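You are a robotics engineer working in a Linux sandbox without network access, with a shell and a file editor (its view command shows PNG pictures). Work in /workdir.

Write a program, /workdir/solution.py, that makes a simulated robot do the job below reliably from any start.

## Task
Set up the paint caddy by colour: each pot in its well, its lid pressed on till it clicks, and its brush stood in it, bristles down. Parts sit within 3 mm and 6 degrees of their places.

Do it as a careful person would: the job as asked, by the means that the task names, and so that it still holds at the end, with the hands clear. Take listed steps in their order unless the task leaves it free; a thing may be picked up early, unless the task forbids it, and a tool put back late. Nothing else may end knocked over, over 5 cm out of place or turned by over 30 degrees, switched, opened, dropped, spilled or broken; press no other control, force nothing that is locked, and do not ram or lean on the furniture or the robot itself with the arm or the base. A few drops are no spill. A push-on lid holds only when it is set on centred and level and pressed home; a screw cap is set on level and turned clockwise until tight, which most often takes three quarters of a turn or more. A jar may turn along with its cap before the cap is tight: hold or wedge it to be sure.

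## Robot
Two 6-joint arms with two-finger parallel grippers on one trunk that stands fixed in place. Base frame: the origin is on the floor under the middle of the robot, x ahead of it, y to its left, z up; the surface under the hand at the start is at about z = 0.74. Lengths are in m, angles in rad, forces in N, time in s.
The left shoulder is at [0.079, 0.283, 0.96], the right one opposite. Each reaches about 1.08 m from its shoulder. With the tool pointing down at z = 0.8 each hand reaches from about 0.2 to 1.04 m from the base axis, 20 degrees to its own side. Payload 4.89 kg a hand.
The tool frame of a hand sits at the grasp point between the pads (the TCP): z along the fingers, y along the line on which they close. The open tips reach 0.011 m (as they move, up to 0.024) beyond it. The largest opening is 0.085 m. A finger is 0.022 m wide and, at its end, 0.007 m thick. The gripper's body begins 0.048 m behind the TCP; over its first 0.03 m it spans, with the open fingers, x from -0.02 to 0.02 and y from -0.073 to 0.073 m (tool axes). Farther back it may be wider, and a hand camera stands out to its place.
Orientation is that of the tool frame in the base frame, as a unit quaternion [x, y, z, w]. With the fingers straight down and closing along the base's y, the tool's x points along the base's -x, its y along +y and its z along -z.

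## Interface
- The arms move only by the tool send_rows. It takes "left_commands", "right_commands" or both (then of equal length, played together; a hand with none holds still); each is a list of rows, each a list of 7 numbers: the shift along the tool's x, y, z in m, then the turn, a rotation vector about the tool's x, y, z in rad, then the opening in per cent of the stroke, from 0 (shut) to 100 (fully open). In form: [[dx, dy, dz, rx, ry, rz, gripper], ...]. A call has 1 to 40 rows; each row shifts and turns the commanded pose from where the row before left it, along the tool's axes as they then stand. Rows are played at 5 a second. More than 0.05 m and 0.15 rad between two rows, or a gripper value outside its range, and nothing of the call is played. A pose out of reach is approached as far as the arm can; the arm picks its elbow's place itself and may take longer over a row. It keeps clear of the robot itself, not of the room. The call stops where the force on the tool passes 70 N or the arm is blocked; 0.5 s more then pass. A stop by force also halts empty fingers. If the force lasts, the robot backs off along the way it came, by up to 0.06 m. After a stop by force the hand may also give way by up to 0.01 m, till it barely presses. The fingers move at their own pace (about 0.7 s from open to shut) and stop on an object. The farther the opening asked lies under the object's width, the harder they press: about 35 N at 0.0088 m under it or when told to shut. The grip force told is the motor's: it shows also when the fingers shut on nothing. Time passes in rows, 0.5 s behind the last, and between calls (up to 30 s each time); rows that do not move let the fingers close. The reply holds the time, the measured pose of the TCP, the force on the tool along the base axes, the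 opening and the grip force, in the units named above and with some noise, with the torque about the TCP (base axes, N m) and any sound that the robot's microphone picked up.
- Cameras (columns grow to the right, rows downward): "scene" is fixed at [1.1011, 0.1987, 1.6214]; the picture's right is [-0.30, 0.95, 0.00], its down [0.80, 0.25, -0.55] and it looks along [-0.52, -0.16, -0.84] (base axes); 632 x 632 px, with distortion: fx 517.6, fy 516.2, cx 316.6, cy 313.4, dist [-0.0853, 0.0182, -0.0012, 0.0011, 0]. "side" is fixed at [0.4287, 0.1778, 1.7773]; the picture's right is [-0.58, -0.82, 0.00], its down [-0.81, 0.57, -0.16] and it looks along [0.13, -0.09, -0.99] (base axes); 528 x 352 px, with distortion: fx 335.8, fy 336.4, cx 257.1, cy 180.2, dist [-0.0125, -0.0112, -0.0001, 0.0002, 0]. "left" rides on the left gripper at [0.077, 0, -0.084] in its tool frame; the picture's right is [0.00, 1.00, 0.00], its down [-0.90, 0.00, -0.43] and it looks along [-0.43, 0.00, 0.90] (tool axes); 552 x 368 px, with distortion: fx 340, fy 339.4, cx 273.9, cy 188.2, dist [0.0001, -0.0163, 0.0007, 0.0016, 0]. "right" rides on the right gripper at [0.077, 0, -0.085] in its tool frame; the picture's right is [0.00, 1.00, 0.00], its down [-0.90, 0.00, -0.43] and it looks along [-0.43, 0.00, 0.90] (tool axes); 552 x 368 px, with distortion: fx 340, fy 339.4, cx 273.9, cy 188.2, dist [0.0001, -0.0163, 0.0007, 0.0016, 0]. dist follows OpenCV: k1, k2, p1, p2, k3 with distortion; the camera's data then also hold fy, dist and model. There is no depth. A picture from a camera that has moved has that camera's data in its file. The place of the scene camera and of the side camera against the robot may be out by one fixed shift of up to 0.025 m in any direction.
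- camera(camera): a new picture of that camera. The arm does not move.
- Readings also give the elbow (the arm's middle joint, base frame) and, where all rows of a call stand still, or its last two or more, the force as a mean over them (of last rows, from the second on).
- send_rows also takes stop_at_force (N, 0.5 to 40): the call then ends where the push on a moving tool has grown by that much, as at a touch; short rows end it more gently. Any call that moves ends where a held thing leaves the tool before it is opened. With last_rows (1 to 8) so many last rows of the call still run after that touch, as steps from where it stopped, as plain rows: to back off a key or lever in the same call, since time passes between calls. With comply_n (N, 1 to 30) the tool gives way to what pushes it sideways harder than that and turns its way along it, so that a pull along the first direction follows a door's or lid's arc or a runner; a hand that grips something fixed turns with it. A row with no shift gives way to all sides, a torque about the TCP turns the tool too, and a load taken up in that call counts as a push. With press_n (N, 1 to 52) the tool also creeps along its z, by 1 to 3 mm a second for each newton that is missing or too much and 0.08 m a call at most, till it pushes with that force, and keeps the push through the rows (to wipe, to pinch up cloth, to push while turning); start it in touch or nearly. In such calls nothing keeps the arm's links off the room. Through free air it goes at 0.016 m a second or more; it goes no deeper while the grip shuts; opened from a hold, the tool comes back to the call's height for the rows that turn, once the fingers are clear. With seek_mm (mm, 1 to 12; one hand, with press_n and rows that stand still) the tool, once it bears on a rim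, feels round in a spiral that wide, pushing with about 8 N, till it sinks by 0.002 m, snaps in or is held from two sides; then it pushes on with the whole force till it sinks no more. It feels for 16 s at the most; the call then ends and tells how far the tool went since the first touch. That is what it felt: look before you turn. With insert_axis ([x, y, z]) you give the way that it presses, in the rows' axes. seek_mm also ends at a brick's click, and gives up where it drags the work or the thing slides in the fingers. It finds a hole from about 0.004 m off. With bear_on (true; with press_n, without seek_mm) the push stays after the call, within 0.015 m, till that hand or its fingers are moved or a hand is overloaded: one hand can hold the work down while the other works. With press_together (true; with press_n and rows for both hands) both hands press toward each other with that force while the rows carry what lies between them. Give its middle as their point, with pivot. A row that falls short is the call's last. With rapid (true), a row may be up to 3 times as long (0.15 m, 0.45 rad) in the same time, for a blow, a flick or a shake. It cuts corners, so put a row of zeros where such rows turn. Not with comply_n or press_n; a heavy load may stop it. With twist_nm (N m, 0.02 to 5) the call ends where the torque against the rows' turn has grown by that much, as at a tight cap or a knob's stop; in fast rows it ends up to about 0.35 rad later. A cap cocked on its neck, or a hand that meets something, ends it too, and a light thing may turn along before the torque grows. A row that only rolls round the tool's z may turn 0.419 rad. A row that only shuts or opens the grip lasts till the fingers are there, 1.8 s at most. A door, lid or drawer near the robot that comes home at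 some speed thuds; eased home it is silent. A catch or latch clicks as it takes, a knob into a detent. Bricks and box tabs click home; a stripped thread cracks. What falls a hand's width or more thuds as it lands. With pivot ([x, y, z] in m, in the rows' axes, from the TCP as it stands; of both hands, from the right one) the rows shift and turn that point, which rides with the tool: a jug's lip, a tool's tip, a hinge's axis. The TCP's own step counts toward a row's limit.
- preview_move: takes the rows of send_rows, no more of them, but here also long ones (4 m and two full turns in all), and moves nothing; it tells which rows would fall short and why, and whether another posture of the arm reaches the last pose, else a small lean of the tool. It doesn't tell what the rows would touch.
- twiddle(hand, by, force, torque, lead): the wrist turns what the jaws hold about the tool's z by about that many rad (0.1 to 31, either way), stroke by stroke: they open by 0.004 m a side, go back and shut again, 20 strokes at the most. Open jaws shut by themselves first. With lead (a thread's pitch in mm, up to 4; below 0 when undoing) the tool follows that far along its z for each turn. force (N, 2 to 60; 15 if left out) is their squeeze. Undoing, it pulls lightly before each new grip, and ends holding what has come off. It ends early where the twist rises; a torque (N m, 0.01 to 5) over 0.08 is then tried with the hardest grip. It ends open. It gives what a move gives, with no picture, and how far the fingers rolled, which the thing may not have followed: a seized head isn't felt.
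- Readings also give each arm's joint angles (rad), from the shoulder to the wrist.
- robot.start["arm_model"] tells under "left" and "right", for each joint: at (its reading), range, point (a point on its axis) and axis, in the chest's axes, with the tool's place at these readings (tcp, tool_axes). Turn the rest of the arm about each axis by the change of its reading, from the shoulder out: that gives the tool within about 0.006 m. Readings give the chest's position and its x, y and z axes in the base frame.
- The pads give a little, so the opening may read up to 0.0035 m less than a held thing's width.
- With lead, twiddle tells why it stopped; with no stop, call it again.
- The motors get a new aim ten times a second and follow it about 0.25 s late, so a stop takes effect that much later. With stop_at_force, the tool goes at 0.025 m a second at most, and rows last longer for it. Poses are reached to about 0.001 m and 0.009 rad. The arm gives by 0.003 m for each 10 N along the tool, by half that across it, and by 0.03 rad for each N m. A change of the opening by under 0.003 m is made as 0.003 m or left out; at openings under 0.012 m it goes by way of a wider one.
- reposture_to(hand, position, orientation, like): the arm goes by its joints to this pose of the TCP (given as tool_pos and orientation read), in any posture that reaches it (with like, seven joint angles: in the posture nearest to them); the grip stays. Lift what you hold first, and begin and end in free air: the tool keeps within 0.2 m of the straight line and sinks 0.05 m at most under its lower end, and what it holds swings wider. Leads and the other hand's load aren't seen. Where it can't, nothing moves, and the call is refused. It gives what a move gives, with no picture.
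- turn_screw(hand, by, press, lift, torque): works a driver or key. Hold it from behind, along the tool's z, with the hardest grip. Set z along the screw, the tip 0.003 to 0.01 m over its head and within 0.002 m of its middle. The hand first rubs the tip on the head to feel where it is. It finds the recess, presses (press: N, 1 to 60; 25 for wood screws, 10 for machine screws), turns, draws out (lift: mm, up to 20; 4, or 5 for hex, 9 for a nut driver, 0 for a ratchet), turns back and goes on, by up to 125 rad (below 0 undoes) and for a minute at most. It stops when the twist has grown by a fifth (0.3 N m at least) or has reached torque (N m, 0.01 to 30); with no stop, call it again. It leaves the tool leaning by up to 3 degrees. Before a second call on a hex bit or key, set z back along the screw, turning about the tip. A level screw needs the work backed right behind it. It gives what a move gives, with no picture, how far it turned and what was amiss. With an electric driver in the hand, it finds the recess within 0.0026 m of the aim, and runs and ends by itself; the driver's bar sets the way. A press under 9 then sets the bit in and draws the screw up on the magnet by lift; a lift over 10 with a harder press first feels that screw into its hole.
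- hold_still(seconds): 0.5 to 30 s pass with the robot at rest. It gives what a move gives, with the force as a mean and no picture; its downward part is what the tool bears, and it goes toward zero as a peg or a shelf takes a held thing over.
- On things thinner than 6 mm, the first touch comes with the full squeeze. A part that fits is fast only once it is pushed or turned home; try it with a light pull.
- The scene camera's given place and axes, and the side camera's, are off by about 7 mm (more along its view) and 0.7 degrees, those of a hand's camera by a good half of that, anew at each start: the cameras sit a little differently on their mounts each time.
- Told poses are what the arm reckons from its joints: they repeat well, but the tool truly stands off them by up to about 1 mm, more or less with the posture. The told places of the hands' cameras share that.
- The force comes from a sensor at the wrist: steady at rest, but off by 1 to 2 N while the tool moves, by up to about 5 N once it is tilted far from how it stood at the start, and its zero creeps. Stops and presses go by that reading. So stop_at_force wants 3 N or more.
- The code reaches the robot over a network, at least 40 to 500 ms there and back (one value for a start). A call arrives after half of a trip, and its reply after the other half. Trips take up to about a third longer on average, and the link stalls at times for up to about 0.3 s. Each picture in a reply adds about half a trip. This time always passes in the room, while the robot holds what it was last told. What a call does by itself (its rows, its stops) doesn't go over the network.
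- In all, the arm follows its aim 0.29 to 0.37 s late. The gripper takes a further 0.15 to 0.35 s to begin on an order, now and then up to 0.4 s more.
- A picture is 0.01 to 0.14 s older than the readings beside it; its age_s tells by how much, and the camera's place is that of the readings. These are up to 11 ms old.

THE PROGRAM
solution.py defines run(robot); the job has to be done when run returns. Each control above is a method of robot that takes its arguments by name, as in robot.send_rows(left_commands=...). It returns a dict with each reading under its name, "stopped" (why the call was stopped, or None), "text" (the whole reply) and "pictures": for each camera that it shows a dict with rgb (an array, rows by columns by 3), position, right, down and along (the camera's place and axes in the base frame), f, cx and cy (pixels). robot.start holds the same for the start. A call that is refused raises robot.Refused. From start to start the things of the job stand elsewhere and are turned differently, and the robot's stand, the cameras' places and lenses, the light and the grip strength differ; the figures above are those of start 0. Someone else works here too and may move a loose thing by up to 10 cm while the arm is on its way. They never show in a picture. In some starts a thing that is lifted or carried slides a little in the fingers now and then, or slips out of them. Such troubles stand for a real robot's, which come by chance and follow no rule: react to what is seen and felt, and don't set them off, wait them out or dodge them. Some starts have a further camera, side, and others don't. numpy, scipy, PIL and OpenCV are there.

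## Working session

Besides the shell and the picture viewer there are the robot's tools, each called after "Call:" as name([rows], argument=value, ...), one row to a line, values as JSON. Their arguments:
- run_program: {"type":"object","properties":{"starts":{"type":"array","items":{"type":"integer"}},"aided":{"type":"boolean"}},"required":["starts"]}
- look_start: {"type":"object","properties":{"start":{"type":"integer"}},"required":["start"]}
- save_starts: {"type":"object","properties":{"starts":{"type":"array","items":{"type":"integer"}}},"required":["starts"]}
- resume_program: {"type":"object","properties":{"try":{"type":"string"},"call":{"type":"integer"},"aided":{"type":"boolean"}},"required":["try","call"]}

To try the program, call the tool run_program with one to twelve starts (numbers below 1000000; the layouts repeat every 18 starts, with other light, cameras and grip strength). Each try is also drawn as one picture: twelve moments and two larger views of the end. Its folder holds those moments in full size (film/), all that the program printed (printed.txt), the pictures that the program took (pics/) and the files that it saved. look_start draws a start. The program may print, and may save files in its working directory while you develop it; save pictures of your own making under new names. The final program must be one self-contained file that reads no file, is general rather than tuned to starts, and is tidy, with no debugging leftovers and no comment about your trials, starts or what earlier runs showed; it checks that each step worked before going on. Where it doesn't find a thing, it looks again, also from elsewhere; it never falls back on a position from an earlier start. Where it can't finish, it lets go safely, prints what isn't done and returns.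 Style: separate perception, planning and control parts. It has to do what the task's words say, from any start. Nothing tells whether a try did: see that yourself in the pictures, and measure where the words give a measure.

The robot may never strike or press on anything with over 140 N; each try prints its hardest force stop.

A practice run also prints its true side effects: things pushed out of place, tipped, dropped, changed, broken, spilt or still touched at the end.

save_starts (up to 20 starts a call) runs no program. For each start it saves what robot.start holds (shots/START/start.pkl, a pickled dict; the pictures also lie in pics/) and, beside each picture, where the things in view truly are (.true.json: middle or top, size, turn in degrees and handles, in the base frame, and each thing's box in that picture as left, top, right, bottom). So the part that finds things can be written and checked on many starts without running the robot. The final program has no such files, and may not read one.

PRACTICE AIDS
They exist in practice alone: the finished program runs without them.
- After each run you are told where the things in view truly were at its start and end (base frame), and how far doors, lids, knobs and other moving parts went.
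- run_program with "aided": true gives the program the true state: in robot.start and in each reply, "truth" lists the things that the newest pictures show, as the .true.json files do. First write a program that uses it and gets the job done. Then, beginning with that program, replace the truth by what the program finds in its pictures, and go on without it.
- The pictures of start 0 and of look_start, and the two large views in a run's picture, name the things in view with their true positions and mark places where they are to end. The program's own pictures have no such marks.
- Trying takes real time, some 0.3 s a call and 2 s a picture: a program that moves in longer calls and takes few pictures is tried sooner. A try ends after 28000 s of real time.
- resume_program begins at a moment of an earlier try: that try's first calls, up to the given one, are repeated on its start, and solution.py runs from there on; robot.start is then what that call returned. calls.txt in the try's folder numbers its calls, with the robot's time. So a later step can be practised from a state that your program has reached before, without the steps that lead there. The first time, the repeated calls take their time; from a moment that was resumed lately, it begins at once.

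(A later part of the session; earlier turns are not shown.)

```bash
cd /workdir; cat src/d_control.py
```

```text
# =============================================================================================
# Control
# =============================================================================================

STEPS = ((POT, ("red", "yellow", "blue")), (POT, ("green", "orange")), (LID, COLOURS),
         (BRUSH, COLOURS))
ENTRY_DEPTH = {POT: 0.02, LID: 0.008, BRUSH: 0.066}
PRESS_OPENING, PRESS_FORCE = 0.036, 36
NUDGES = 0.0018 * np.vstack([np.zeros((2, 3)), circle(4)])
ATTEMPTS = 9
MOST_ROWS = 40
CAME_FREE = "left the tool"


class Lost(Trouble):
    """A part is not where it was thought to be."""

    def __init__(self, part, how):
        super().__init__(f"the {part} {how}")
        self.part = part


class Stuck(Trouble):
    """A part is not to be had as things stand."""


class Hand:
    """Moves one arm, works its gripper, takes its pictures and listens for clicks."""

    def __init__(self, robot, side):
        self.robot, self.side, self.arm = robot, side, Arm(side)
        self.mount = np.zeros(6)
        self.held = self.taken_from = None
        self.clicked = False
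        self._read(robot.start)
        self.opening = min(self.width, FULL_OPENING)
        self.view = View(robot.start["pictures"][side], self.pose, self.width, self.mount)

    def _read(self, reply):
        pose = Pose(np.array(reply[f"{self.side}_tool_pos"], float),
                    Rotation.from_quat(reply[f"{self.side}_orientation"]).as_matrix())
        if self.held:
            self.held = self.held.carried(self.pose, pose)
        self.pose = pose
        self.width = reply[f"{self.side}_width"]

    def _listen(self, reply):
        heard = [line for line in reply["text"].splitlines() if line.startswith("heard")]
        self.clicked |= any("snap" in line or "click" in line for line in heard)

    def _send(self, steps, **options):
        """Play steps; gives why the call was stopped, or an empty text."""
        rows = [[*map(float, step), 100 * self.opening / FULL_OPENING] for step in steps]
        reply = self.robot.send_rows(**{f"{self.side}_commands": rows}, **options)
        self._read(reply)
        self._listen(reply)
        stopped = reply["stopped"] or ""
        if self.held and (CAME_FREE in stopped or self.width < 0.55 * span(self.held, self.pose.axes)):
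            part, self.held = self.held, None
            raise Lost(part, "has slipped out of the fingers")
        return stopped

    def advance(self, goal, step, **options):
        """Go straight toward goal; gives whether something stopped the move."""
        for _ in range(8):
            path = self.arm.sweep(self.pose, goal, step)
            inverse = np.swapaxes(path.axes[:-1], 1, 2)
            steps = np.c_[(inverse @ np.diff(path.position, axis=0)[..., None])[..., 0],
                          vector_of(inverse @ path.axes[1:])]
            stopped = self._send(steps[:MOST_ROWS], **options)
            if CAME_FREE not in stopped and (stopped or len(steps) <= MOST_ROWS):
                break
        return bool(stopped)

    def move(self, goal, **options):
        """Go straight to goal through free air."""
        for _ in range(2):
            if self.advance(goal, 0.03 if self.held else 0.045, **options):
                raise Trouble(f"the {self.side} hand has met something on its way")
            if self.is_at(goal, 0.004, 0.03):
                return
        raise NoWay(f"the {self.side} hand does not reach where it is sent")

    def is_at(self, pose, shift, turn):
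        return (norm(pose.position - self.pose.position) < shift
                and norm(vector_of(pose.axes @ self.pose.axes.T)) < turn)

    def rise(self, height, direction=UP):
        """Go straight up, as far as the arm reaches."""
        poses = self.pose.shifted(np.outer(np.linspace(0, height, 12), direction))
        self.move(poses[max(np.isfinite(self.arm.strain(poses)).sum(), 2) - 1])

    def back_off(self, height=0.05):
        """Rise, but no farther than till the hand is well over all things on the table."""
        height = min(height, TABLE_Z + 0.26 - self.pose.position[2])
        if height > 0.005:
            self.rise(height)

    def travel(self, goal, solids):
        for corner in plan_route(self.arm, self.pose, goal, self.width, self.held, solids):
            if not self.is_at(corner, 0.002, 0.015):
                self.move(corner)

    def withdraw(self, solids):
        """Go to rest; where no way can be planned, go straight there from high up."""
        try:
            self.travel(self.arm.rest, solids)
        except NoWay:
            self.back_off(0.2)
            self.move(self.arm.rest)

    def set_opening(self, opening):
        if opening != self.opening:
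            self.opening = opening
            self._send(np.zeros((1, 6)))

    def release(self):
        part, self.held = self.held, None
        self.set_opening(opening_for(part, self.pose.axes))

    def look(self):
        reply = self.robot.camera(camera=self.side)
        self._listen(reply)
        self.view = View(reply["pictures"][self.side], self.pose, self.width, self.mount,
                         self.view.white)
        return self.view

    def look_at_held(self):
        """Take a picture and measure how the part sits in the fingers."""
        view = self.look()
        held = find_held(view, self.held)
        if held is None:
            raise Trouble(f"the {self.held} can't be made out in the fingers")
        self.held = held
        view.hide(held)
        return view


class Job:
    """Sets up the caddy, one part after the other."""

    def __init__(self, robot):
        self.hands = [Hand(robot, side) for side in ("left", "right")]
        self.mishaps = (Trouble, robot.Refused)
        self.scene = Scene()
        self.active = None
        self.last_seen = {}
        self.surveys = 0

    # ---- looking round ----

    def begin(self):
        """Lift both hands to their rests, then find everything."""
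        for hand in self.hands:
            hand.set_opening(FULL_OPENING)
            hand.move(hand.pose.shifted(max(1.12 - hand.pose.position[2], 0.005) * UP))
        for hand in self.hands:
            hand.move(hand.arm.rest)
        for _ in range(3):
            self.scene.note_layout(self.survey())
            if len(self.scene.wells) == len(COLOURS) and len(self.scene.loose) == len(ALL_KEYS):
                break
        if len(self.scene.wells) < len(COLOURS):
            raise Trouble("the caddy was not found")

    def use(self, hand):
        """Make room for a hand by sending the other one to its rest."""
        if self.active not in (None, hand):
            self.active.withdraw(self.scene.solids())
        self.active = hand

    def look_from(self, hand, poses, solids):
        """Pictures from those of the poses to which there is a way."""
        self.use(hand)
        views = []
        for pose in poses:
            with suppress(NoWay):
                hand.travel(pose, solids)
                hand.set_opening(FULL_OPENING)
                views.append(hand.look())
        if len(views) < 3:
            raise NoWay("there is no way to look from enough sides")
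        return views

    def survey(self):
        """Pictures of the whole table from high up, each time from other places."""
        self.surveys += 1
        return [view for hand in sorted(self.hands, key=lambda hand: hand is not self.active)
                for view in self.look_from(hand, survey_poses(hand.arm, self.surveys - 1),
                                           self.scene.solids())]

    def look_round(self, place, count=4):
        """Pictures of a place from several sides."""
        hand = min(self.hands, key=lambda hand: norm(place - hand.arm.base)
                   + 0.08 * (hand is not self.active))
        solids = self.scene.solids()
        unseen = Solid(place, np.eye(3), (0.06, 0.04), cylinder=True)
        return self.look_from(hand, plan_look_round(hand.arm, place, solids + [unseen], count), solids)

    def calibrate(self, hand):
        """Find how the hand's camera really sits on its mount, from the caddy's rings."""
        scene = self.scene
        for _ in range(3):
            poses = plan_look_round(hand.arm, scene.caddy.centre + 0.013 * UP, scene.solids(), 6)
            views = self.look_from(hand, poses, scene.solids())
            scene.note_caddy(views[-1])
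            mount, wells, confirmed = calibrate(views, scene.wells)
            if confirmed.min() > 0.7:
                hand.mount, scene.wells = mount, wells
                return
        print(f"The {hand.side} camera could not be calibrated.")

    def search(self, key):
        """Find a part in whatever pose: round where it was last, and then all over the table."""
        scene = self.scene
        scene.forget(key)
        places = [self.last_seen.pop(key)] if key in self.last_seen else []
        surveyed = False
        for _ in range(6):
            if not places and not surveyed:
                views, surveyed = self.survey(), True
                scene.note_loose(views, list(scene.loose), anywhere=True)
                places = scene.find_roughly(views, key) + [scene.goal(*key).middle]
            if not places:
                break
            place = places.pop(0)
            place = level(place) + min(place[2], TABLE_Z + 0.04) * UP
            views = self.look_round(place)
            scene.note_loose(views, list(scene.loose))
            part = scene.find_exactly(views, key, place)
            if part:
                scene.note(part)
                return
            places = [other for other in scene.find_roughly(views, key)[:1]
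                      if norm(level(other - place)) > 0.04] + places
        raise Stuck(f"the {key[1]} {key[0].name} was not found")

    # ---- taking a part ----

    def choose_hand(self, part, plan):
        """The hand for which a planner finds the cheaper way, and that way."""
        options = [(hand, *plan(hand.arm, part, self.scene)) for hand in self.hands]
        hand, cost, *way = min(options, key=lambda o: o[1] + 0.3 * (o[0] is not self.active))
        if np.isinf(cost):
            self.last_seen[part.key] = part.middle
            raise Stuck(f"the {part} can't be gripped where it was seen")
        self.use(hand)
        return hand, *way

    def hover(self, key):
        """Bring a hand over a loose part till a picture confirms the plan; gives hand and grip."""
        scene, shape = self.scene, key[0]
        for _ in range(4):
            before = dict(scene.loose)
            hand, grip = self.choose_hand(before[key], plan_grip)
            opening = opening_for(before[key], grip.axes)
            points = points_round(before[key].at(shape.height), shape.radius + 0.012, shape.height / 2)
            viewpoint = plan_viewpoint(hand.arm, hand.view, grip, (0.09, 0.11, 0.14), points,
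                                       opening, None, scene.solids())
            hand.travel(viewpoint, scene.solids())
            hand.set_opening(opening)
            if key not in scene.note_loose([hand.look()], list(scene.loose)):
                raise Lost(before[key], "is not where it was")
            if all(norm(scene.loose[k].foot - before[k].foot) < 0.012 for k in before):
                return hand, grip_pose(scene.loose[key], grip.axes)
        raise Trouble(f"the {scene.loose[key]} does not stay put")

    def grasp(self, hand, part, grip):
        """Come down round a part, see that it is still there, close on it and lift it."""
        shape, width = part.shape, span(part, grip.axes)
        over = part_corners(part)[:, 2].max() + 0.03 - (grip.position[2] - tip_depth(hand.width))
        hand.travel(grip.shifted(over * UP), self.scene.solids())
        hand.set_opening(width + FINGER_PLAY)
        for height in (0.006, 0.0):
            if hand.advance(grip.shifted(height * UP), 0.045, stop_at_force=5):
                raise Lost(part, "or something else is in the fingers' way")
        seen = find_resting(hand.look(), part)
        if seen is None:
            raise Lost(part, "is no longer between the fingers")
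        hand.set_opening(0.0)
        if not -0.004 < width - hand.width < 0.004 + 2 * (shape.radius - shape.profile[0][0]):
            hand.set_opening(width + FINGER_PLAY)
            raise Lost(part, "is not in the closed fingers")
        hand.held = hand.taken_from = centred(seen, hand.pose)
        self.scene.forget(part.key)
        hand.rise(0.06 if shape is BRUSH else 0.03, part.axis if part.tilt < 0.3 else UP)

    def retrieve(self, key):
        """Take up a stray part, and set it down more handily if it can't go to its place at once."""
        part = self.scene.astray[key]
        hand, grip, put, resting = self.choose_hand(part, plan_retrieval)
        try:
            self.grasp(hand, part, grip)
        except Trouble:
            self.scene.failed_grips.append(grip)
            raise
        if resting:
            self.set_down(hand, put, resting)

    def set_down(self, hand, put, resting):
        """Lower the held part till it rests on something, let go and draw back."""
        depth = 0.06 if resting.shape is BRUSH else 0.025
        hand.travel(put.shifted(depth * UP), self.scene.solids())
        hand.held = find_held(hand.look(), hand.held) or hand.held
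        put = delivery_pose(hand.pose, hand.held, resting)
        if not hand.advance(put.shifted(0.008 * UP), 0.004, stop_at_force=4):
            hand.advance(put.shifted(-0.004 * UP), 0.001, stop_at_force=4)
        if hand.pose.position[2] > put.position[2] + 0.02:
            hand.rise(0.03)
            raise Trouble(f"something is in the way of setting the {resting} down")
        self.last_seen[resting.key] = hand.held.middle
        hand.release()
        hand.rise(0.07)

    def put_back(self, hand):
        pose = plan_delivery(hand.arm, hand.pose, hand.held, hand.taken_from, self.scene.solids())
        self.set_down(hand, pose, hand.taken_from)

    # ---- putting it in its place ----

    def aim(self, hand):
        """Measure the held part and its place in one picture; gives the goal of the part."""
        scene, (shape, colour), view = self.scene, hand.held.key, hand.view
        for _ in range(4):
            goal, solids = scene.goal(shape, colour), scene.solids()
            entry = replace(goal, foot=goal.at(ENTRY_DEPTH[shape]))
            pose = plan_delivery(hand.arm, hand.pose, hand.held, goal, solids)
            pose = pose.shifted(entry.foot - goal.foot)
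            points = points_round(entry.foot, RING_RADIUS + 0.004 * (shape is POT))
            viewpoint = plan_viewpoint(hand.arm, view, pose, (0.03, 0.045, 0.06, 0.09), points,
                                       hand.width, entry, solids)
            hand.travel(viewpoint, solids)
            view = hand.look_at_held()
            seen = scene.note_caddy(view)
            if colour not in seen:
                self.find_caddy(hand)
            elif norm(level(seen[colour] - goal.foot)) < 0.012 and hand.held.tilt < 0.1:
                return replace(goal, foot=level(seen[colour]) + goal.foot[2] * UP)
        raise Trouble(f"the place of the {hand.held} can't be made out")

    def find_caddy(self, hand):
        """Look for the caddy from higher up."""
        scene = self.scene
        for pose in survey_poses(hand.arm, 1)[::-1]:
            hand.travel(pose, scene.solids())
            if len(scene.note_caddy(hand.look_at_held())) > 1:
                return

    def line_up(self, hand, goal):
        """Come down in steps till the part hangs just over its place; gives the final pose."""
        depth = ENTRY_DEPTH[goal.shape]
        seated = delivery_pose(hand.pose, hand.held, goal)
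        hand.travel(seated.shifted((depth + 0.03) * UP), self.scene.solids())
        hand.move(seated.shifted((depth + 0.014) * UP), stop_at_force=5)
        for _ in range(3):
            for height in (0.009, 0.004):
                hand.move(seated.shifted((depth + height) * UP), stop_at_force=5)
            if norm(level(hand.held.foot - goal.foot)) < (0.001 if goal.shape is BRUSH else 0.0006):
                break
        return seated

    def insert(self, hand):
        """Lower a pot or a brush till it stands; where it catches, look again and try anew."""
        for nudge in NUDGES:
            goal = self.aim(hand)
            seated = self.line_up(hand, replace(goal, foot=goal.foot + nudge))
            caught = goal.shape is BRUSH and hand.advance(seated.shifted(0.01 * UP), 0.0025,
                                                          stop_at_force=6)
            if not caught and not hand.advance(seated.shifted(-0.011 * UP), 0.0012, stop_at_force=6):
                raise Trouble(f"the {goal} meets no floor in its place")
            if hand.held.foot[2] - goal.foot[2] < 0.008:
                hand.release()
                return goal
            hand.rise(0.02)
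        raise Trouble(f"the {hand.held} does not go into its place")

    def set_lid(self, hand, goal):
        """Set a lid on its pot, and let go of it if it sits level."""
        seated = self.line_up(hand, goal)
        hand.advance(seated.shifted(-0.005 * UP), 0.001, stop_at_force=10)
        if not hand.clicked:
            hand.look_at_held()
            if hand.held.tilt > 0.07 or hand.held.middle[2] - goal.middle[2] > 0.004:
                raise Trouble(f"the {goal} sits cocked on its pot")
        hand.release()

    def press_lid(self, hand, goal):
        """Press a lid home with both finger tips."""
        touch = press_pose(goal, hand.pose.axes, PRESS_OPENING)
        for _ in range(2):
            hand.rise(touch.position[2] + 0.015 - hand.pose.position[2])
            hand.set_opening(PRESS_OPENING)
            hand.move(touch.shifted(0.008 * UP), stop_at_force=5)
            hand.advance(touch.shifted(-0.022 * UP), 0.001, stop_at_force=PRESS_FORCE)
            if hand.clicked:
                return
        raise Lost(goal, "did not click")

    def click_on(self, hand):
        goal = self.aim(hand)
        hand.clicked = False
        try:
            self.set_lid(hand, goal)
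            self.press_lid(hand, goal)
        finally:
            if hand.clicked:
                self.scene.note_click(goal)
        return goal

    def confirm(self, hand, goal):
        """Draw back and check in a picture that the part stands in its place."""
        scene, shape = self.scene, goal.shape
        start = hand.pose
        scene.placed.add(goal.key)
        hand.rise(0.04)
        points = points_round(goal.at(shape.height), shape.radius + 0.012, shape.height / 2)
        for aside in (0.08, -0.08) if shape is BRUSH else (0.0, 0.04):
            viewpoint = plan_viewpoint(hand.arm, hand.view, start.shifted(aside * start.axes[:, 1]),
                                       (0.05, 0.07, 0.1), points, hand.width, None, scene.solids())
            hand.travel(viewpoint, scene.solids())
            if scene.find_in_place([hand.look()], goal):
                return
        self.check(self.look_round(goal.at(0.04)), goal)

    def check(self, views, goal):
        part = self.scene.find_in_place(views, goal)
        if part is None or not part.sits_at(goal):
            raise Lost(goal, "does not stand right in its place")

    # ---- the whole job ----

    def bring(self, key):
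        """Take a part toward its place, from whatever state it is in."""
        scene = self.scene
        missing = key in self.last_seen or not (self.active.held or scene.knows(key))
        if missing:
            self.search(key)
        if key in scene.astray:
            self.retrieve(key)
        elif key in scene.loose:
            hand, grip = self.choose_hand(scene.loose[key], plan_grip) if missing else self.hover(key)
            self.grasp(hand, scene.loose[key], grip)
        hand = self.active
        if hand.held:
            self.confirm(hand, self.click_on(hand) if key[0] is LID else self.insert(hand))

    def attempt(self, step, *arguments):
        """Run a step; gives the mishap that ended it, or None."""
        try:
            step(*arguments)
            return None
        except self.mishaps as mishap:
            print(f"Setback: {mishap}.")
            if isinstance(mishap, Lost):
                self.scene.forget(mishap.part.key)
                self.last_seen[mishap.part.key] = mishap.part.middle
            return mishap

    def install(self, key):
        """Keep at a part till it is in place, or till it seems better to leave it for later."""
        mishaps = []
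        for _ in range(ATTEMPTS):
            if key in self.scene.placed or sum(isinstance(m, Stuck) for m in mishaps) == 2:
                break
            mishaps.append(self.attempt(self.bring, key))
            if mishaps[-1]:
                self.attempt(self.active.back_off)
                if self.active.held and len(mishaps) % 2 == 0:
                    self.attempt(self.put_back, self.active)
        self.let_go()

    def let_go(self):
        hand = self.active
        if hand and hand.held and self.attempt(self.put_back, hand) and hand.held:
            hand.advance(hand.pose.shifted((TABLE_Z - hand.held.lowest) * UP), 0.004, stop_at_force=4)
            hand.release()
            hand.rise(0.07)

    def inspect(self):
        """Look at the finished caddy from several sides, and strike off what is not in place."""
        scene = self.scene
        views = self.look_round(scene.caddy.centre + 0.05 * UP, 5)
        for colour in COLOURS:
            shape = scene.top_shape(colour)
            if shape:
                self.attempt(self.check, views, scene.goal(shape, colour))

    def do(self):
        self.begin()
        for hand in self.hands[::-1]:
            self.attempt(self.calibrate, hand)
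        for _ in range(4):
            for shape, colours in STEPS:
                for colour in sorted(colours, key=lambda colour: -self.scene.wells[colour][0]):
                    if self.scene.top_shape(colour) is (None, *STACK)[STACK.index(shape)]:
                        self.install((shape, colour))
            if not self.attempt(self.inspect) and len(self.scene.placed) == len(ALL_KEYS):
                return

    def finish(self):
        self.attempt(self.let_go)
        self.attempt(self.use, None)
        missing = [f"{colour} {shape.name}" for shape, colour in ALL_KEYS
                   if (shape, colour) not in self.scene.placed]
        print("Not done: " + ", ".join(missing) + "." if missing else "The caddy is set up.")


def run(robot):
    job = Job(robot)
    job.attempt(job.do)
    job.finish()
```

```bash
cd /workdir; cat src/a_model.py; sed -n 1,330p src/b_see.py
```

```text
"""Set up the paint caddy by colour: pots into their wells, lids clicked on, brushes stood in.

The file has four parts: the model of the things, perception, planning and control.
Lengths are in metres, angles in radians, forces in newtons; all places are in the base frame.
"""

from contextlib import suppress
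from copy import copy
from dataclasses import dataclass, field, replace
from itertools import product

import cv2
import numpy as np
from scipy.spatial.transform import Rotation

# =============================================================================================
# Model
# =============================================================================================

UP = np.array([0.0, 0.0, 1.0])
TABLE_Z = 0.74
COLOURS = ("red", "yellow", "blue", "orange", "green")

CADDY_HALF_SIZE = (0.135, 0.080)
CADDY_HEIGHT = 0.026
RING_RADIUS = 0.034
RACK_HALF_SIZE = (0.112, 0.021)
RACK_HEIGHT = 0.046
RACK_FLOOR = 0.006
HOLE_HEIGHT = 0.057  # how far up a brush passes through its lid
CAMERA = np.array([0.077, 0.0, -0.085])


class Trouble(Exception):
    """A step did not go as planned."""


@dataclass(frozen=True, eq=False)
class Shape:
    """A round part. Heights count from its foot along its axis."""

    name: str
    height: float
    radius: float
    profile: tuple      # (radius, height) corners of its coloured outside, from the foot up
    mouths: tuple       # (radius, height, normal of the face round it) of each dark opening
    grip_height: float  # where the pads take it
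    seat: float         # height of its foot over the table once it is in place


POT = Shape("pot", 0.055, 0.025, ((0.0235, 0.0), (0.025, 0.0015), (0.025, 0.055)),
            ((0.023, 0.055, (0.0, 1.0)),), 0.043, 0.006)
LID = Shape("lid", 0.022, 0.0285, ((0.0285, 0.0), (0.0284, 0.0198), (0.0262, 0.022)),
            ((0.007, 0.013, (-0.64, 0.77)), (0.007, 0.0005, (0.0, -1.0)), (0.0257, 0.0, (0.0, -1.0))),
            0.0145, 0.053)
BRUSH = Shape("brush", 0.142, 0.0085,
              ((0.0058, 0.047), (0.0057, 0.076), (0.0083, 0.1), (0.0083, 0.135), (0.0049, 0.142)),
              (), 0.121, 0.009)
STACK = (POT, LID, BRUSH)
ALL_KEYS = [(shape, colour) for shape in STACK for colour in COLOURS]
RING = Shape("ring", 0.0, RING_RADIUS, (), (), 0.0, CADDY_HEIGHT)


@dataclass(frozen=True, eq=False)
class Pose:
    """Place and axes (as columns) of a tool, or arrays of them."""

    position: np.ndarray
    axes: np.ndarray

    def __getitem__(self, index):
        return Pose(self.position[index], self.axes[index])

    def shifted(self, by):
        position = self.position + by
        return Pose(position, np.broadcast_to(self.axes, position.shape + (3,)))

    def turned(self, turn, about):
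        return Pose(about + turn @ (self.position - about), turn @ self.axes)

    def to_base(self, points):
        return self.position[..., None, :] + points @ np.swapaxes(self.axes, -1, -2)

    def to_tool(self, points):
        return (points - self.position[..., None, :]) @ self.axes


@dataclass(frozen=True, eq=False)
class Solid:
    """A box, or a cylinder along its third axis."""

    centre: np.ndarray
    axes: np.ndarray
    half_size: tuple
    cylinder: bool = False

    def distance(self, points):
        local = np.abs((points - self.centre) @ self.axes)
        if self.cylinder:
            local = np.stack([norm(local[..., :2]), local[..., 2]], axis=-1)
        beyond = local - self.half_size
        return norm(np.maximum(beyond, 0)) + np.minimum(beyond.max(axis=-1), 0)


@dataclass(frozen=True, eq=False)
class Part:
    """A pot, lid or brush somewhere."""

    shape: Shape
    colour: str
    foot: np.ndarray
    axis: np.ndarray = field(default_factory=UP.copy)

    def __str__(self):
        return f"{self.colour} {self.shape.name}"

    @property
    def key(self):
        return self.shape, self.colour

    @property
    def middle(self):
        return self.at(self.shape.height / 2)

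    @property
    def tilt(self):
        return angle_between(self.axis, UP)

    @property
    def lowest(self):
        ends = min(self.foot[2], self.at(self.shape.height)[2])
        return max(ends - self.shape.radius * np.sin(self.tilt), TABLE_Z)

    @property
    def solid(self):
        return Solid(self.middle, turn_onto(UP, self.axis),
                     (self.shape.radius, self.shape.height / 2), cylinder=True)

    def at(self, height):
        return self.foot + height * self.axis

    def matches(self, other, shift, turn):
        return norm(self.middle - other.middle) < shift and angle_between(self.axis, other.axis) < turn

    def sits_at(self, goal):
        """Whether the part stands upright with its top where the goal's is."""
        miss = self.at(self.shape.height) - goal.at(self.shape.height)
        return norm(level(miss)) < 0.0043 and abs(miss[2]) < 0.004 and self.tilt < 0.1

    def carried(self, start, end):
        """Where the part gets to when a tool that holds it goes from start to end."""
        turn = end.axes @ start.axes.T
        return replace(self, foot=end.position + turn @ (self.foot - start.position),
                       axis=turn @ self.axis)


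def endwise(part, axes):
    """Whether a tool with these axes closes on a part's ends rather than on its sides."""
    return abs(dot(part.axis, axes[:, 1])) > 0.7


def span(part, axes):
    """A part's width between the pads of a tool with these axes."""
    return part.shape.height if endwise(part, axes) else 2 * part.shape.radius


def seen_end_on(part, tool):
    """Whether the camera on a tool looks along a brush, and so can't tell how it is held."""
    sight = unit(tool.position + tool.axes @ CAMERA - part.at(BRUSH.profile[0][1]))
    return part.shape is BRUSH and angle_between(sight, part.axis) < 0.25


def centred(part, tool):
    """A part as it sits once the pads have closed on it."""
    closing = tool.axes[:, 1]
    along = dot(part.axis, closing) * closing
    axis = unit(along if endwise(part, tool.axes) else part.axis - along)
    middle = part.middle - dot(part.middle - tool.position, closing) * closing
    return replace(part, foot=middle - part.shape.height / 2 * axis, axis=axis)


def dot(a, b):
    return np.sum(a * b, axis=-1)


def norm(v):
    return np.linalg.norm(v, axis=-1)


def unit(v):
    return v / (norm(v)[..., None] + 1e-12)


def level(v):
    return v * [1.0, 1.0, 0.0]


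def angle_between(a, b):
    return np.arccos(np.clip(dot(a, b), -1.0, 1.0))


def wrapped(angle):
    return (angle + np.pi) % (2 * np.pi) - np.pi


def turn_by(vector):
    return Rotation.from_rotvec(vector).as_matrix()


def vector_of(turn):
    return Rotation.from_matrix(turn).as_rotvec()


def turn_onto(a, b):
    """The least turn that takes direction a to direction b."""
    about = np.cross(a, b)
    if norm(about) < 1e-9:
        about = np.cross(a, [1.0, 0.0, 0.0])
    return turn_by(unit(about) * angle_between(a, b))


def circle(count):
    """Unit vectors evenly round the vertical."""
    angles = np.arange(count) * 2 * np.pi / count
    return np.stack([np.cos(angles), np.sin(angles), np.zeros(count)], axis=-1)


def grid(*ranges):
    return np.stack(np.meshgrid(*ranges, indexing="ij"), axis=-1).reshape(-1, len(ranges))


def block_round(points, half_size, height):
    """A box on the table, centred on some points and lying along them."""
    spread = level(points - points.mean(axis=0))
    along = np.linalg.svd(spread)[2][0]
    axes = np.column_stack([along, np.cross(UP, along), UP])
    local = points @ axes
    centre = level(axes @ (local.min(axis=0) + local.max(axis=0)) / 2)
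    return Solid(centre + (TABLE_Z + height / 2) * UP, axes, (*half_size, height / 2))


def tip_depth(width):
    """How far the finger tips reach beyond the TCP at an opening."""
    link = 0.057
    sine = 0.652 - (0.085 - width) / (2 * link)
    return 0.011 + link * (np.sqrt(1 - sine ** 2) - np.sqrt(1 - 0.652 ** 2))


# =============================================================================================
# Perception
# =============================================================================================

WOOD, PLAIN, HIDDEN = 5, 6, 7
HUES = {"red": (-20, 7), "orange": (7, 25), "yellow": (41, 70), "green": (90, 165),
        "blue": (200, 250)}
PAINT = {"red": (0.96, 0.19, 0.19), "orange": (1.17, 0.42, 0.16), "yellow": (1.2, 0.98, 0.2),
         "green": (0.24, 0.7, 0.28), "blue": (0.22, 0.43, 1.03)}


def tint(rgb):
    return rgb - np.mean(rgb, axis=-1, keepdims=True)


def nearest_colour(rgb):
    """The paint whose hue is nearest to that of a pixel value, however pale or dark it is."""
    return max(PAINT, key=lambda colour: dot(tint(rgb), unit(tint(PAINT[colour]))))


def finger_corners(tool, width):
    tip, half = tip_depth(width), width / 2
    pad = grid((-0.014, 0.014), (half - 0.003, half + 0.015), (tip - 0.04, tip + 0.004))
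    link = grid((-0.02, 0.02), (half - 0.003, half + 0.04), (tip - 0.065, tip - 0.032))
    return [tool.to_base(box * [1, side, 1]) for box in (pad, link) for side in (-1, 1)]


def part_corners(part, margin=0.001):
    rim = (part.shape.radius + margin) * circle(16) @ turn_onto(UP, part.axis).T
    return np.vstack([part.at(-margin) + rim, part.at(part.shape.height + margin) + rim])


def face_points(card):
    shares = grid(np.linspace(-1, 1, 7), np.linspace(-1, 1, 41), [1])
    points = card.centre + shares * card.half_size @ card.axes.T
    return points[points[:, 2] > TABLE_Z + 0.005]


class View:
    """A hand camera's picture, white-balanced and sorted into colours."""

    def __init__(self, picture, tool, width, mount, white=None):
        self.tool, self.width = tool, width
        self.focal = np.array([picture["f"], picture.get("fy", picture["f"])])
        self.centre = np.array([picture["cx"], picture["cy"]])
        self.distortion = np.array(picture.get("dist", np.zeros(5)), float)
        u, _, vt = np.linalg.svd(np.array([picture[k] for k in ("right", "down", "along")]).T)
        self.told = Pose(np.array(picture["position"], float), u @ vt)
        self.remount(mount)

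        rgb = picture["rgb"].astype(np.float32)
        self.white = self._white(rgb, white)
        self.rgb = cv2.GaussianBlur(rgb, (0, 0), 0.6) / self.white
        self.brightness = self.rgb.max(axis=2)
        self.fingers = self._cover(finger_corners(tool, width))
        self.labels = self._labels()

    def remount(self, mount):
        """Correct the told camera pose by a shift and a turn in its own axes."""
        self.eye = self.told.position + self.told.axes @ mount[:3]
        self.axes = self.told.axes @ turn_by(mount[3:])

    @staticmethod
    def _white(rgb, before):
        pixels = rgb[::4, ::4].reshape(-1, 3)
        top = pixels.max(axis=1)
        grey = pixels[(pixels.min(axis=1) > 0.78 * top) & (top > 70)]
        if before is None:
            return np.median(grey if len(grey) else pixels, axis=0)
        if len(grey) < 0.2 * len(pixels):
            return before
        return before * np.median(grey / before)

    def _labels(self):
        hue, saturation, value = cv2.split(
            cv2.cvtColor(cv2.GaussianBlur(self.rgb, (0, 0), 0.6), cv2.COLOR_RGB2HSV))
        hue = np.where(hue > 300, hue - 360, hue)
        labels = np.where(self.fingers, HIDDEN, PLAIN).astype(np.uint8)
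        tinted = (saturation > 0.25) & (saturation * value > 0.06)
        labels[tinted & (hue > 25) & (hue < 45)] = WOOD
        for index, colour in enumerate(COLOURS):
            low, high = HUES[colour]
            least = 0.47 if colour == "yellow" else 0.33
            labels[tinted & (hue > low) & (hue <= high) & (saturation > least)] = index
        return labels

    def _cover(self, bodies):
        """The pixels that some convex bodies cover."""
        mask = np.zeros(self.brightness.shape, np.uint8)
        for corners in bodies:
            cv2.fillConvexPoly(mask, cv2.convexHull(self.project(corners).astype(np.int32)), 1)
        return mask > 0

    def hide(self, part):
        self.labels[self._cover([part_corners(part)])] = HIDDEN

    def ignoring(self, parts, card, colour):
        """A copy that hides the card, and these parts except where colour lies in front of them."""
        bodies = [part_corners(part, 0.003) for part in parts]
        alike = [body for body, part in zip(bodies, parts)
                 if norm(unit(np.array(PAINT[part.colour])) - unit(np.array(PAINT[colour]))) < 0.2]
        alike += [face_points(card)] if card else []
        hidden = self._cover(alike) | self._cover(bodies) & (self.labels != COLOURS.index(colour))
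        view = copy(self)
        view.labels = np.where(hidden, HIDDEN, self.labels)
        return view

    def share_in_sight(self, poses, points, width, held):
        """The share of some points that this camera would see from each of several tool poses.

        held is what the fingers hold, placed as if the tool stood where it did for this picture.
        """
        bodies = finger_corners(self.tool, width) + ([part_corners(held)] if held else [])
        clear = ~self._cover(bodies)
        return self._lookup(clear, self.tool.to_base(poses.to_tool(points)), False).mean(axis=-1)

    def project(self, points):
        local = (points - self.eye) @ self.axes
        flat = np.clip(local[..., :2] / np.maximum(local[..., 2:], 1e-3), -1.5, 1.5)
        x, y = flat[..., 0], flat[..., 1]
        k1, k2, p1, p2, k3 = self.distortion
        r2 = x * x + y * y
        scale = 1 + r2 * (k1 + r2 * (k2 + r2 * k3))
        bent = np.stack([x * scale + 2 * p1 * x * y + p2 * (r2 + 2 * x * x),
                         y * scale + 2 * p2 * x * y + p1 * (r2 + 2 * y * y)], axis=-1)
        return bent * self.focal + self.centre

    def rays(self, pixels):
        matrix = np.eye(3)
        matrix[[0, 1], [0, 1]], matrix[:2, 2] = self.focal, self.centre
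        flat = cv2.undistortPoints(np.asarray(pixels, float).reshape(-1, 1, 2), matrix,
                                   self.distortion).reshape(-1, 2)
        return unit(np.c_[flat, np.ones(len(flat))] @ self.axes.T)

    def onto_height(self, pixels, z):
        rays = self.rays(pixels)
        return self.eye + rays * ((z - self.eye[2]) / np.minimum(rays[:, 2:], -0.05))

    def pixel_size(self, points):
        """Metres for each pixel at these points."""
        return np.maximum((points - self.eye) @ self.axes[:, 2], 1e-3) / self.focal[0]

    def _lookup(self, image, points, outside):
        column, row = np.moveaxis(np.rint(self.project(points)).astype(int), -1, 0)
        height, width = image.shape
        inside = (column > 0) & (column < width - 1) & (row > 0) & (row < height - 1)
        return np.where(inside, image[row.clip(0, height - 1), column.clip(0, width - 1)], outside)

    def labels_at(self, points):
        return self._lookup(self.labels, points, HIDDEN)

    def fingers_at(self, points):
        return self._lookup(self.fingers, points, False)

    def brightness_at(self, points):
        return self._lookup(self.brightness, points, 0.0)

    def rgb_at(self, points):
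        pixels = self.project(points).astype(np.float32)
        return cv2.remap(self.rgb, pixels[..., 0], pixels[..., 1], cv2.INTER_CUBIC,
                         borderMode=cv2.BORDER_REPLICATE)

    def blobs(self, colour, least=60):
        """The pixels (column, row) of each patch of a colour, with its holes filled."""
        mask = (self.labels == COLOURS.index(colour)).astype(np.uint8)
        mask = cv2.morphologyEx(mask, cv2.MORPH_OPEN, np.ones((3, 3), np.uint8))
        borders, _ = cv2.findContours(mask, cv2.RETR_EXTERNAL, cv2.CHAIN_APPROX_SIMPLE)
        patches = [np.argwhere(cv2.drawContours(0 * mask, [border], 0, 1, cv2.FILLED))[:, ::-1]
                   for border in borders]
        return [pixels for pixels in patches if len(pixels) >= least]


# ---- edges ----------------------------------------------------------------------------------

@dataclass
class Edges:
    """Points where a picture should show an edge, and the way across it, outward."""

    points: np.ndarray
    across: np.ndarray
    valid: np.ndarray


def _edges(eye, points, tangents, outward, valid):
    across = unit(np.cross(points - eye, tangents))
    return Edges(points, across * np.sign(dot(across, outward))[..., None], valid)


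def _eye_frame(feet, axes, eye):
    """The eye's height and distance from each axis, and directions round it from the eye's side."""
    height = dot(eye - feet, axes)
    sideways = eye - feet - height[:, None] * axes + 1e-7 * np.cross(axes, [0.3, 0.9, 0.1])
    toward = unit(sideways)
    beside = np.cross(axes, toward)

    def directions(azimuths):
        cos, sin = np.cos(azimuths)[..., None], np.sin(azimuths)[..., None]
        return (cos * toward[:, None] + sin * beside[:, None],
                cos * beside[:, None] - sin * toward[:, None])

    return height[:, None], norm(sideways)[:, None], directions


def _top_glares(shape, height, distance):
    """Whether the eye sees a flat top at so low an angle that it looks pale."""
    return (height > shape.height) & (height - shape.height < 0.65 * distance) & (not shape.mouths)


def outline_edges(shape, feet, axes, eye, count):
    """The silhouette of a shape in each of several poses."""
    height, distance, directions = _eye_frame(feet, axes, eye)
    foot, axis = feet[:, None], axes[:, None]
    corners = np.array(shape.profile)
    slopes = unit(np.diff(corners, axis=0))
    normals = np.vstack([(0, -1), slopes[:, ::-1] * (1, -1), (0, 1)])
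    pieces = []

    for (r, h), below, above in zip(corners, normals[:-1], normals[1:]):
        steps = max(8, int(count * np.sqrt(r / 0.025)))
        azimuths = (np.arange(steps)[None] + 0.5) * 2 * np.pi / steps
        radial, tangent = directions(azimuths)
        facing = [n[0] * (distance * np.cos(azimuths) - r) + n[1] * (height - h) > 0
                  for n in (below, above)]
        outward = (below + above)[0] * radial + (below + above)[1] * axis
        unclear = _top_glares(shape, height, distance) & (h == shape.height)
        pieces.append((foot + r * radial + h * axis, tangent, outward,
                       (facing[0] != facing[1]) & ~unclear))

    for start, end, slope, n in zip(corners[:-1], corners[1:], slopes, normals[1:-1]):
        steps = int(norm(end - start) * count / 0.2)
        if steps:
            r, h = (start + np.outer((np.arange(steps) + 0.5) / steps, end - start)).T
            cosine = (n[0] * r - n[1] * (height - h)) / (n[0] * distance)
            for side in (-1, 1):
                radial, _ = directions(side * np.arccos(np.clip(cosine, -1, 1)))
                pieces.append((foot + r[:, None] * radial + h[:, None] * axis,
                               slope[0] * radial + slope[1] * axis,
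                               n[0] * radial + n[1] * axis, np.abs(cosine) < 1))
    return _edges(eye, *(np.concatenate(column, axis=1) for column in zip(*pieces)))


def mouth_edges(shape, feet, axes, eye, count):
    """The rims of a shape's dark openings in each of several poses."""
    height, distance, directions = _eye_frame(feet, axes, eye)
    azimuths = (np.arange(count)[None] + 0.5) * 2 * np.pi / count
    radial, tangent = directions(azimuths)
    pieces = []
    for r, h, n in shape.mouths:
        facing = n[0] * (distance * np.cos(azimuths) - r) + n[1] * (height - h)
        pieces.append((feet[:, None] + r * radial + h * axes[:, None], tangent, radial,
                       facing > 0.05 * np.hypot(height, distance)))
    return _edges(eye, *(np.concatenate(column, axis=1) for column in zip(*pieces)))


def seam_edges(shape, feet, axes, eye, count):
    """The rims at both ends of a shape's coloured part, as far as they face the eye."""
    height, distance, directions = _eye_frame(feet, axes, eye)
    azimuths = np.linspace(-np.pi, np.pi, count // 2, endpoint=False)[None]
    radial, tangent = directions(azimuths)
    near = (np.abs(azimuths) < 1.0) & (distance > 2 * shape.radius)
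    open_top = height - shape.height > 0.25 * distance
    pieces = [(feet[:, None] + r * radial + h * axes[:, None], tangent, radial, valid)
              for (r, h), valid in ((shape.profile[0], near), (shape.profile[-1], near | open_top))]
    return _edges(eye, *(np.concatenate(column, axis=1) for column in zip(*pieces)))


def ring_edges(centre, eye, radius=RING_RADIUS, count=48):
    radial = circle(count)[None]
    return _edges(eye, centre + radius * radial, np.cross(UP, radial), radial,
                  np.ones((1, count), bool))


def trace(view, edges, colour, reach, kind):
    """Seek the real edge up to reach pixels across each expected one.

    At an "outline" the colour ends, at a "ring" it gives way to wood, at a "mouth" it goes from
    dark to light, and at a "seam" it changes in any way.
    Gives the points and directions where one was found, how many metres outward it lies,
    and how many points were in view.
    """
    points, across = edges.points[edges.valid], edges.across[edges.valid]
    if not len(points):
        return points, across, np.zeros(0), 0
    step, gap = 0.5, 4
    offsets = np.arange(-reach - gap * step, reach + (gap + 0.5) * step, step)
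    size = view.pixel_size(points)
    lines = points[:, None] + (offsets * size[:, None])[..., None] * across[:, None]
    rgb, labels = view.rgb_at(lines), view.labels_at(lines)
    change = rgb[:, gap + 2:2 - gap] - rgb[:, gap - 2:-gap - 2]
    inner, outer = labels[:, :-2 * gap], labels[:, 2 * gap:]
    index = COLOURS.index(colour)
    favour = 1.0
    unhidden = (inner != HIDDEN) & (outer != HIDDEN)
    if kind == "mouth":
        strength, allowed = change.sum(axis=2) / np.sqrt(3), unhidden
        favour = np.where(labels[:, 2 * gap + 2:] == index, 6.0, 1.0)
    elif kind == "seam":
        strength, allowed = norm(change), unhidden
    elif kind == "ring":
        strength, allowed = norm(change), (inner == index) & (outer == WOOD)
    else:
        off_colour = norm(unit(rgb) - unit(np.array(PAINT[colour])))
        fades = off_colour[:, 2 * gap:] - off_colour[:, :-2 * gap] > 0.06
        strength = norm(change)
        allowed = fades & unhidden & (outer != index)

    before, here, after = strength[:, :-2], strength[:, 1:-1], strength[:, 2:]
    peaks = (here >= before) & (here > after) & (here > 0.045) & allowed[:, 1:-1]
    nearness = favour / (1 + (offsets[gap + 1:-gap - 1] / reach) ** 2)
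    best = np.arange(len(points)), np.argmax(peaks * here * nearness, axis=1)
    between = 0.5 * (before - after)[best] / np.minimum((before - 2 * here + after)[best], -1e-9)
    distance = (offsets[gap + 1 + best[1]] + step * between) * size
    middle = len(offsets) // 2
    in_view = np.all(labels[:, middle - gap:middle + gap + 1] != HIDDEN, axis=1)
    if kind == "outline":
        in_view &= ~view.fingers_at(lines[:, middle + gap])
    found = peaks[best] & in_view
    return points[found], across[found], distance[found], int(in_view.sum())


def robust_step(jacobian, misfit, spread, so_far, tolerance):
    """Least-squares step that ignores outliers; misfits are in pixels, spread is the prior's."""
    step, weights = np.zeros(len(spread)), np.ones(len(misfit))
    prior = 0.3 / np.asarray(spread) ** 2
    for _ in range(8):
        weighted = jacobian.T * weights
        step = np.linalg.solve(weighted @ jacobian + np.diag(prior),
                               weighted @ misfit - prior * so_far)
        weights = 1 / (1 + ((misfit - jacobian @ step) / tolerance) ** 2) ** 2
```

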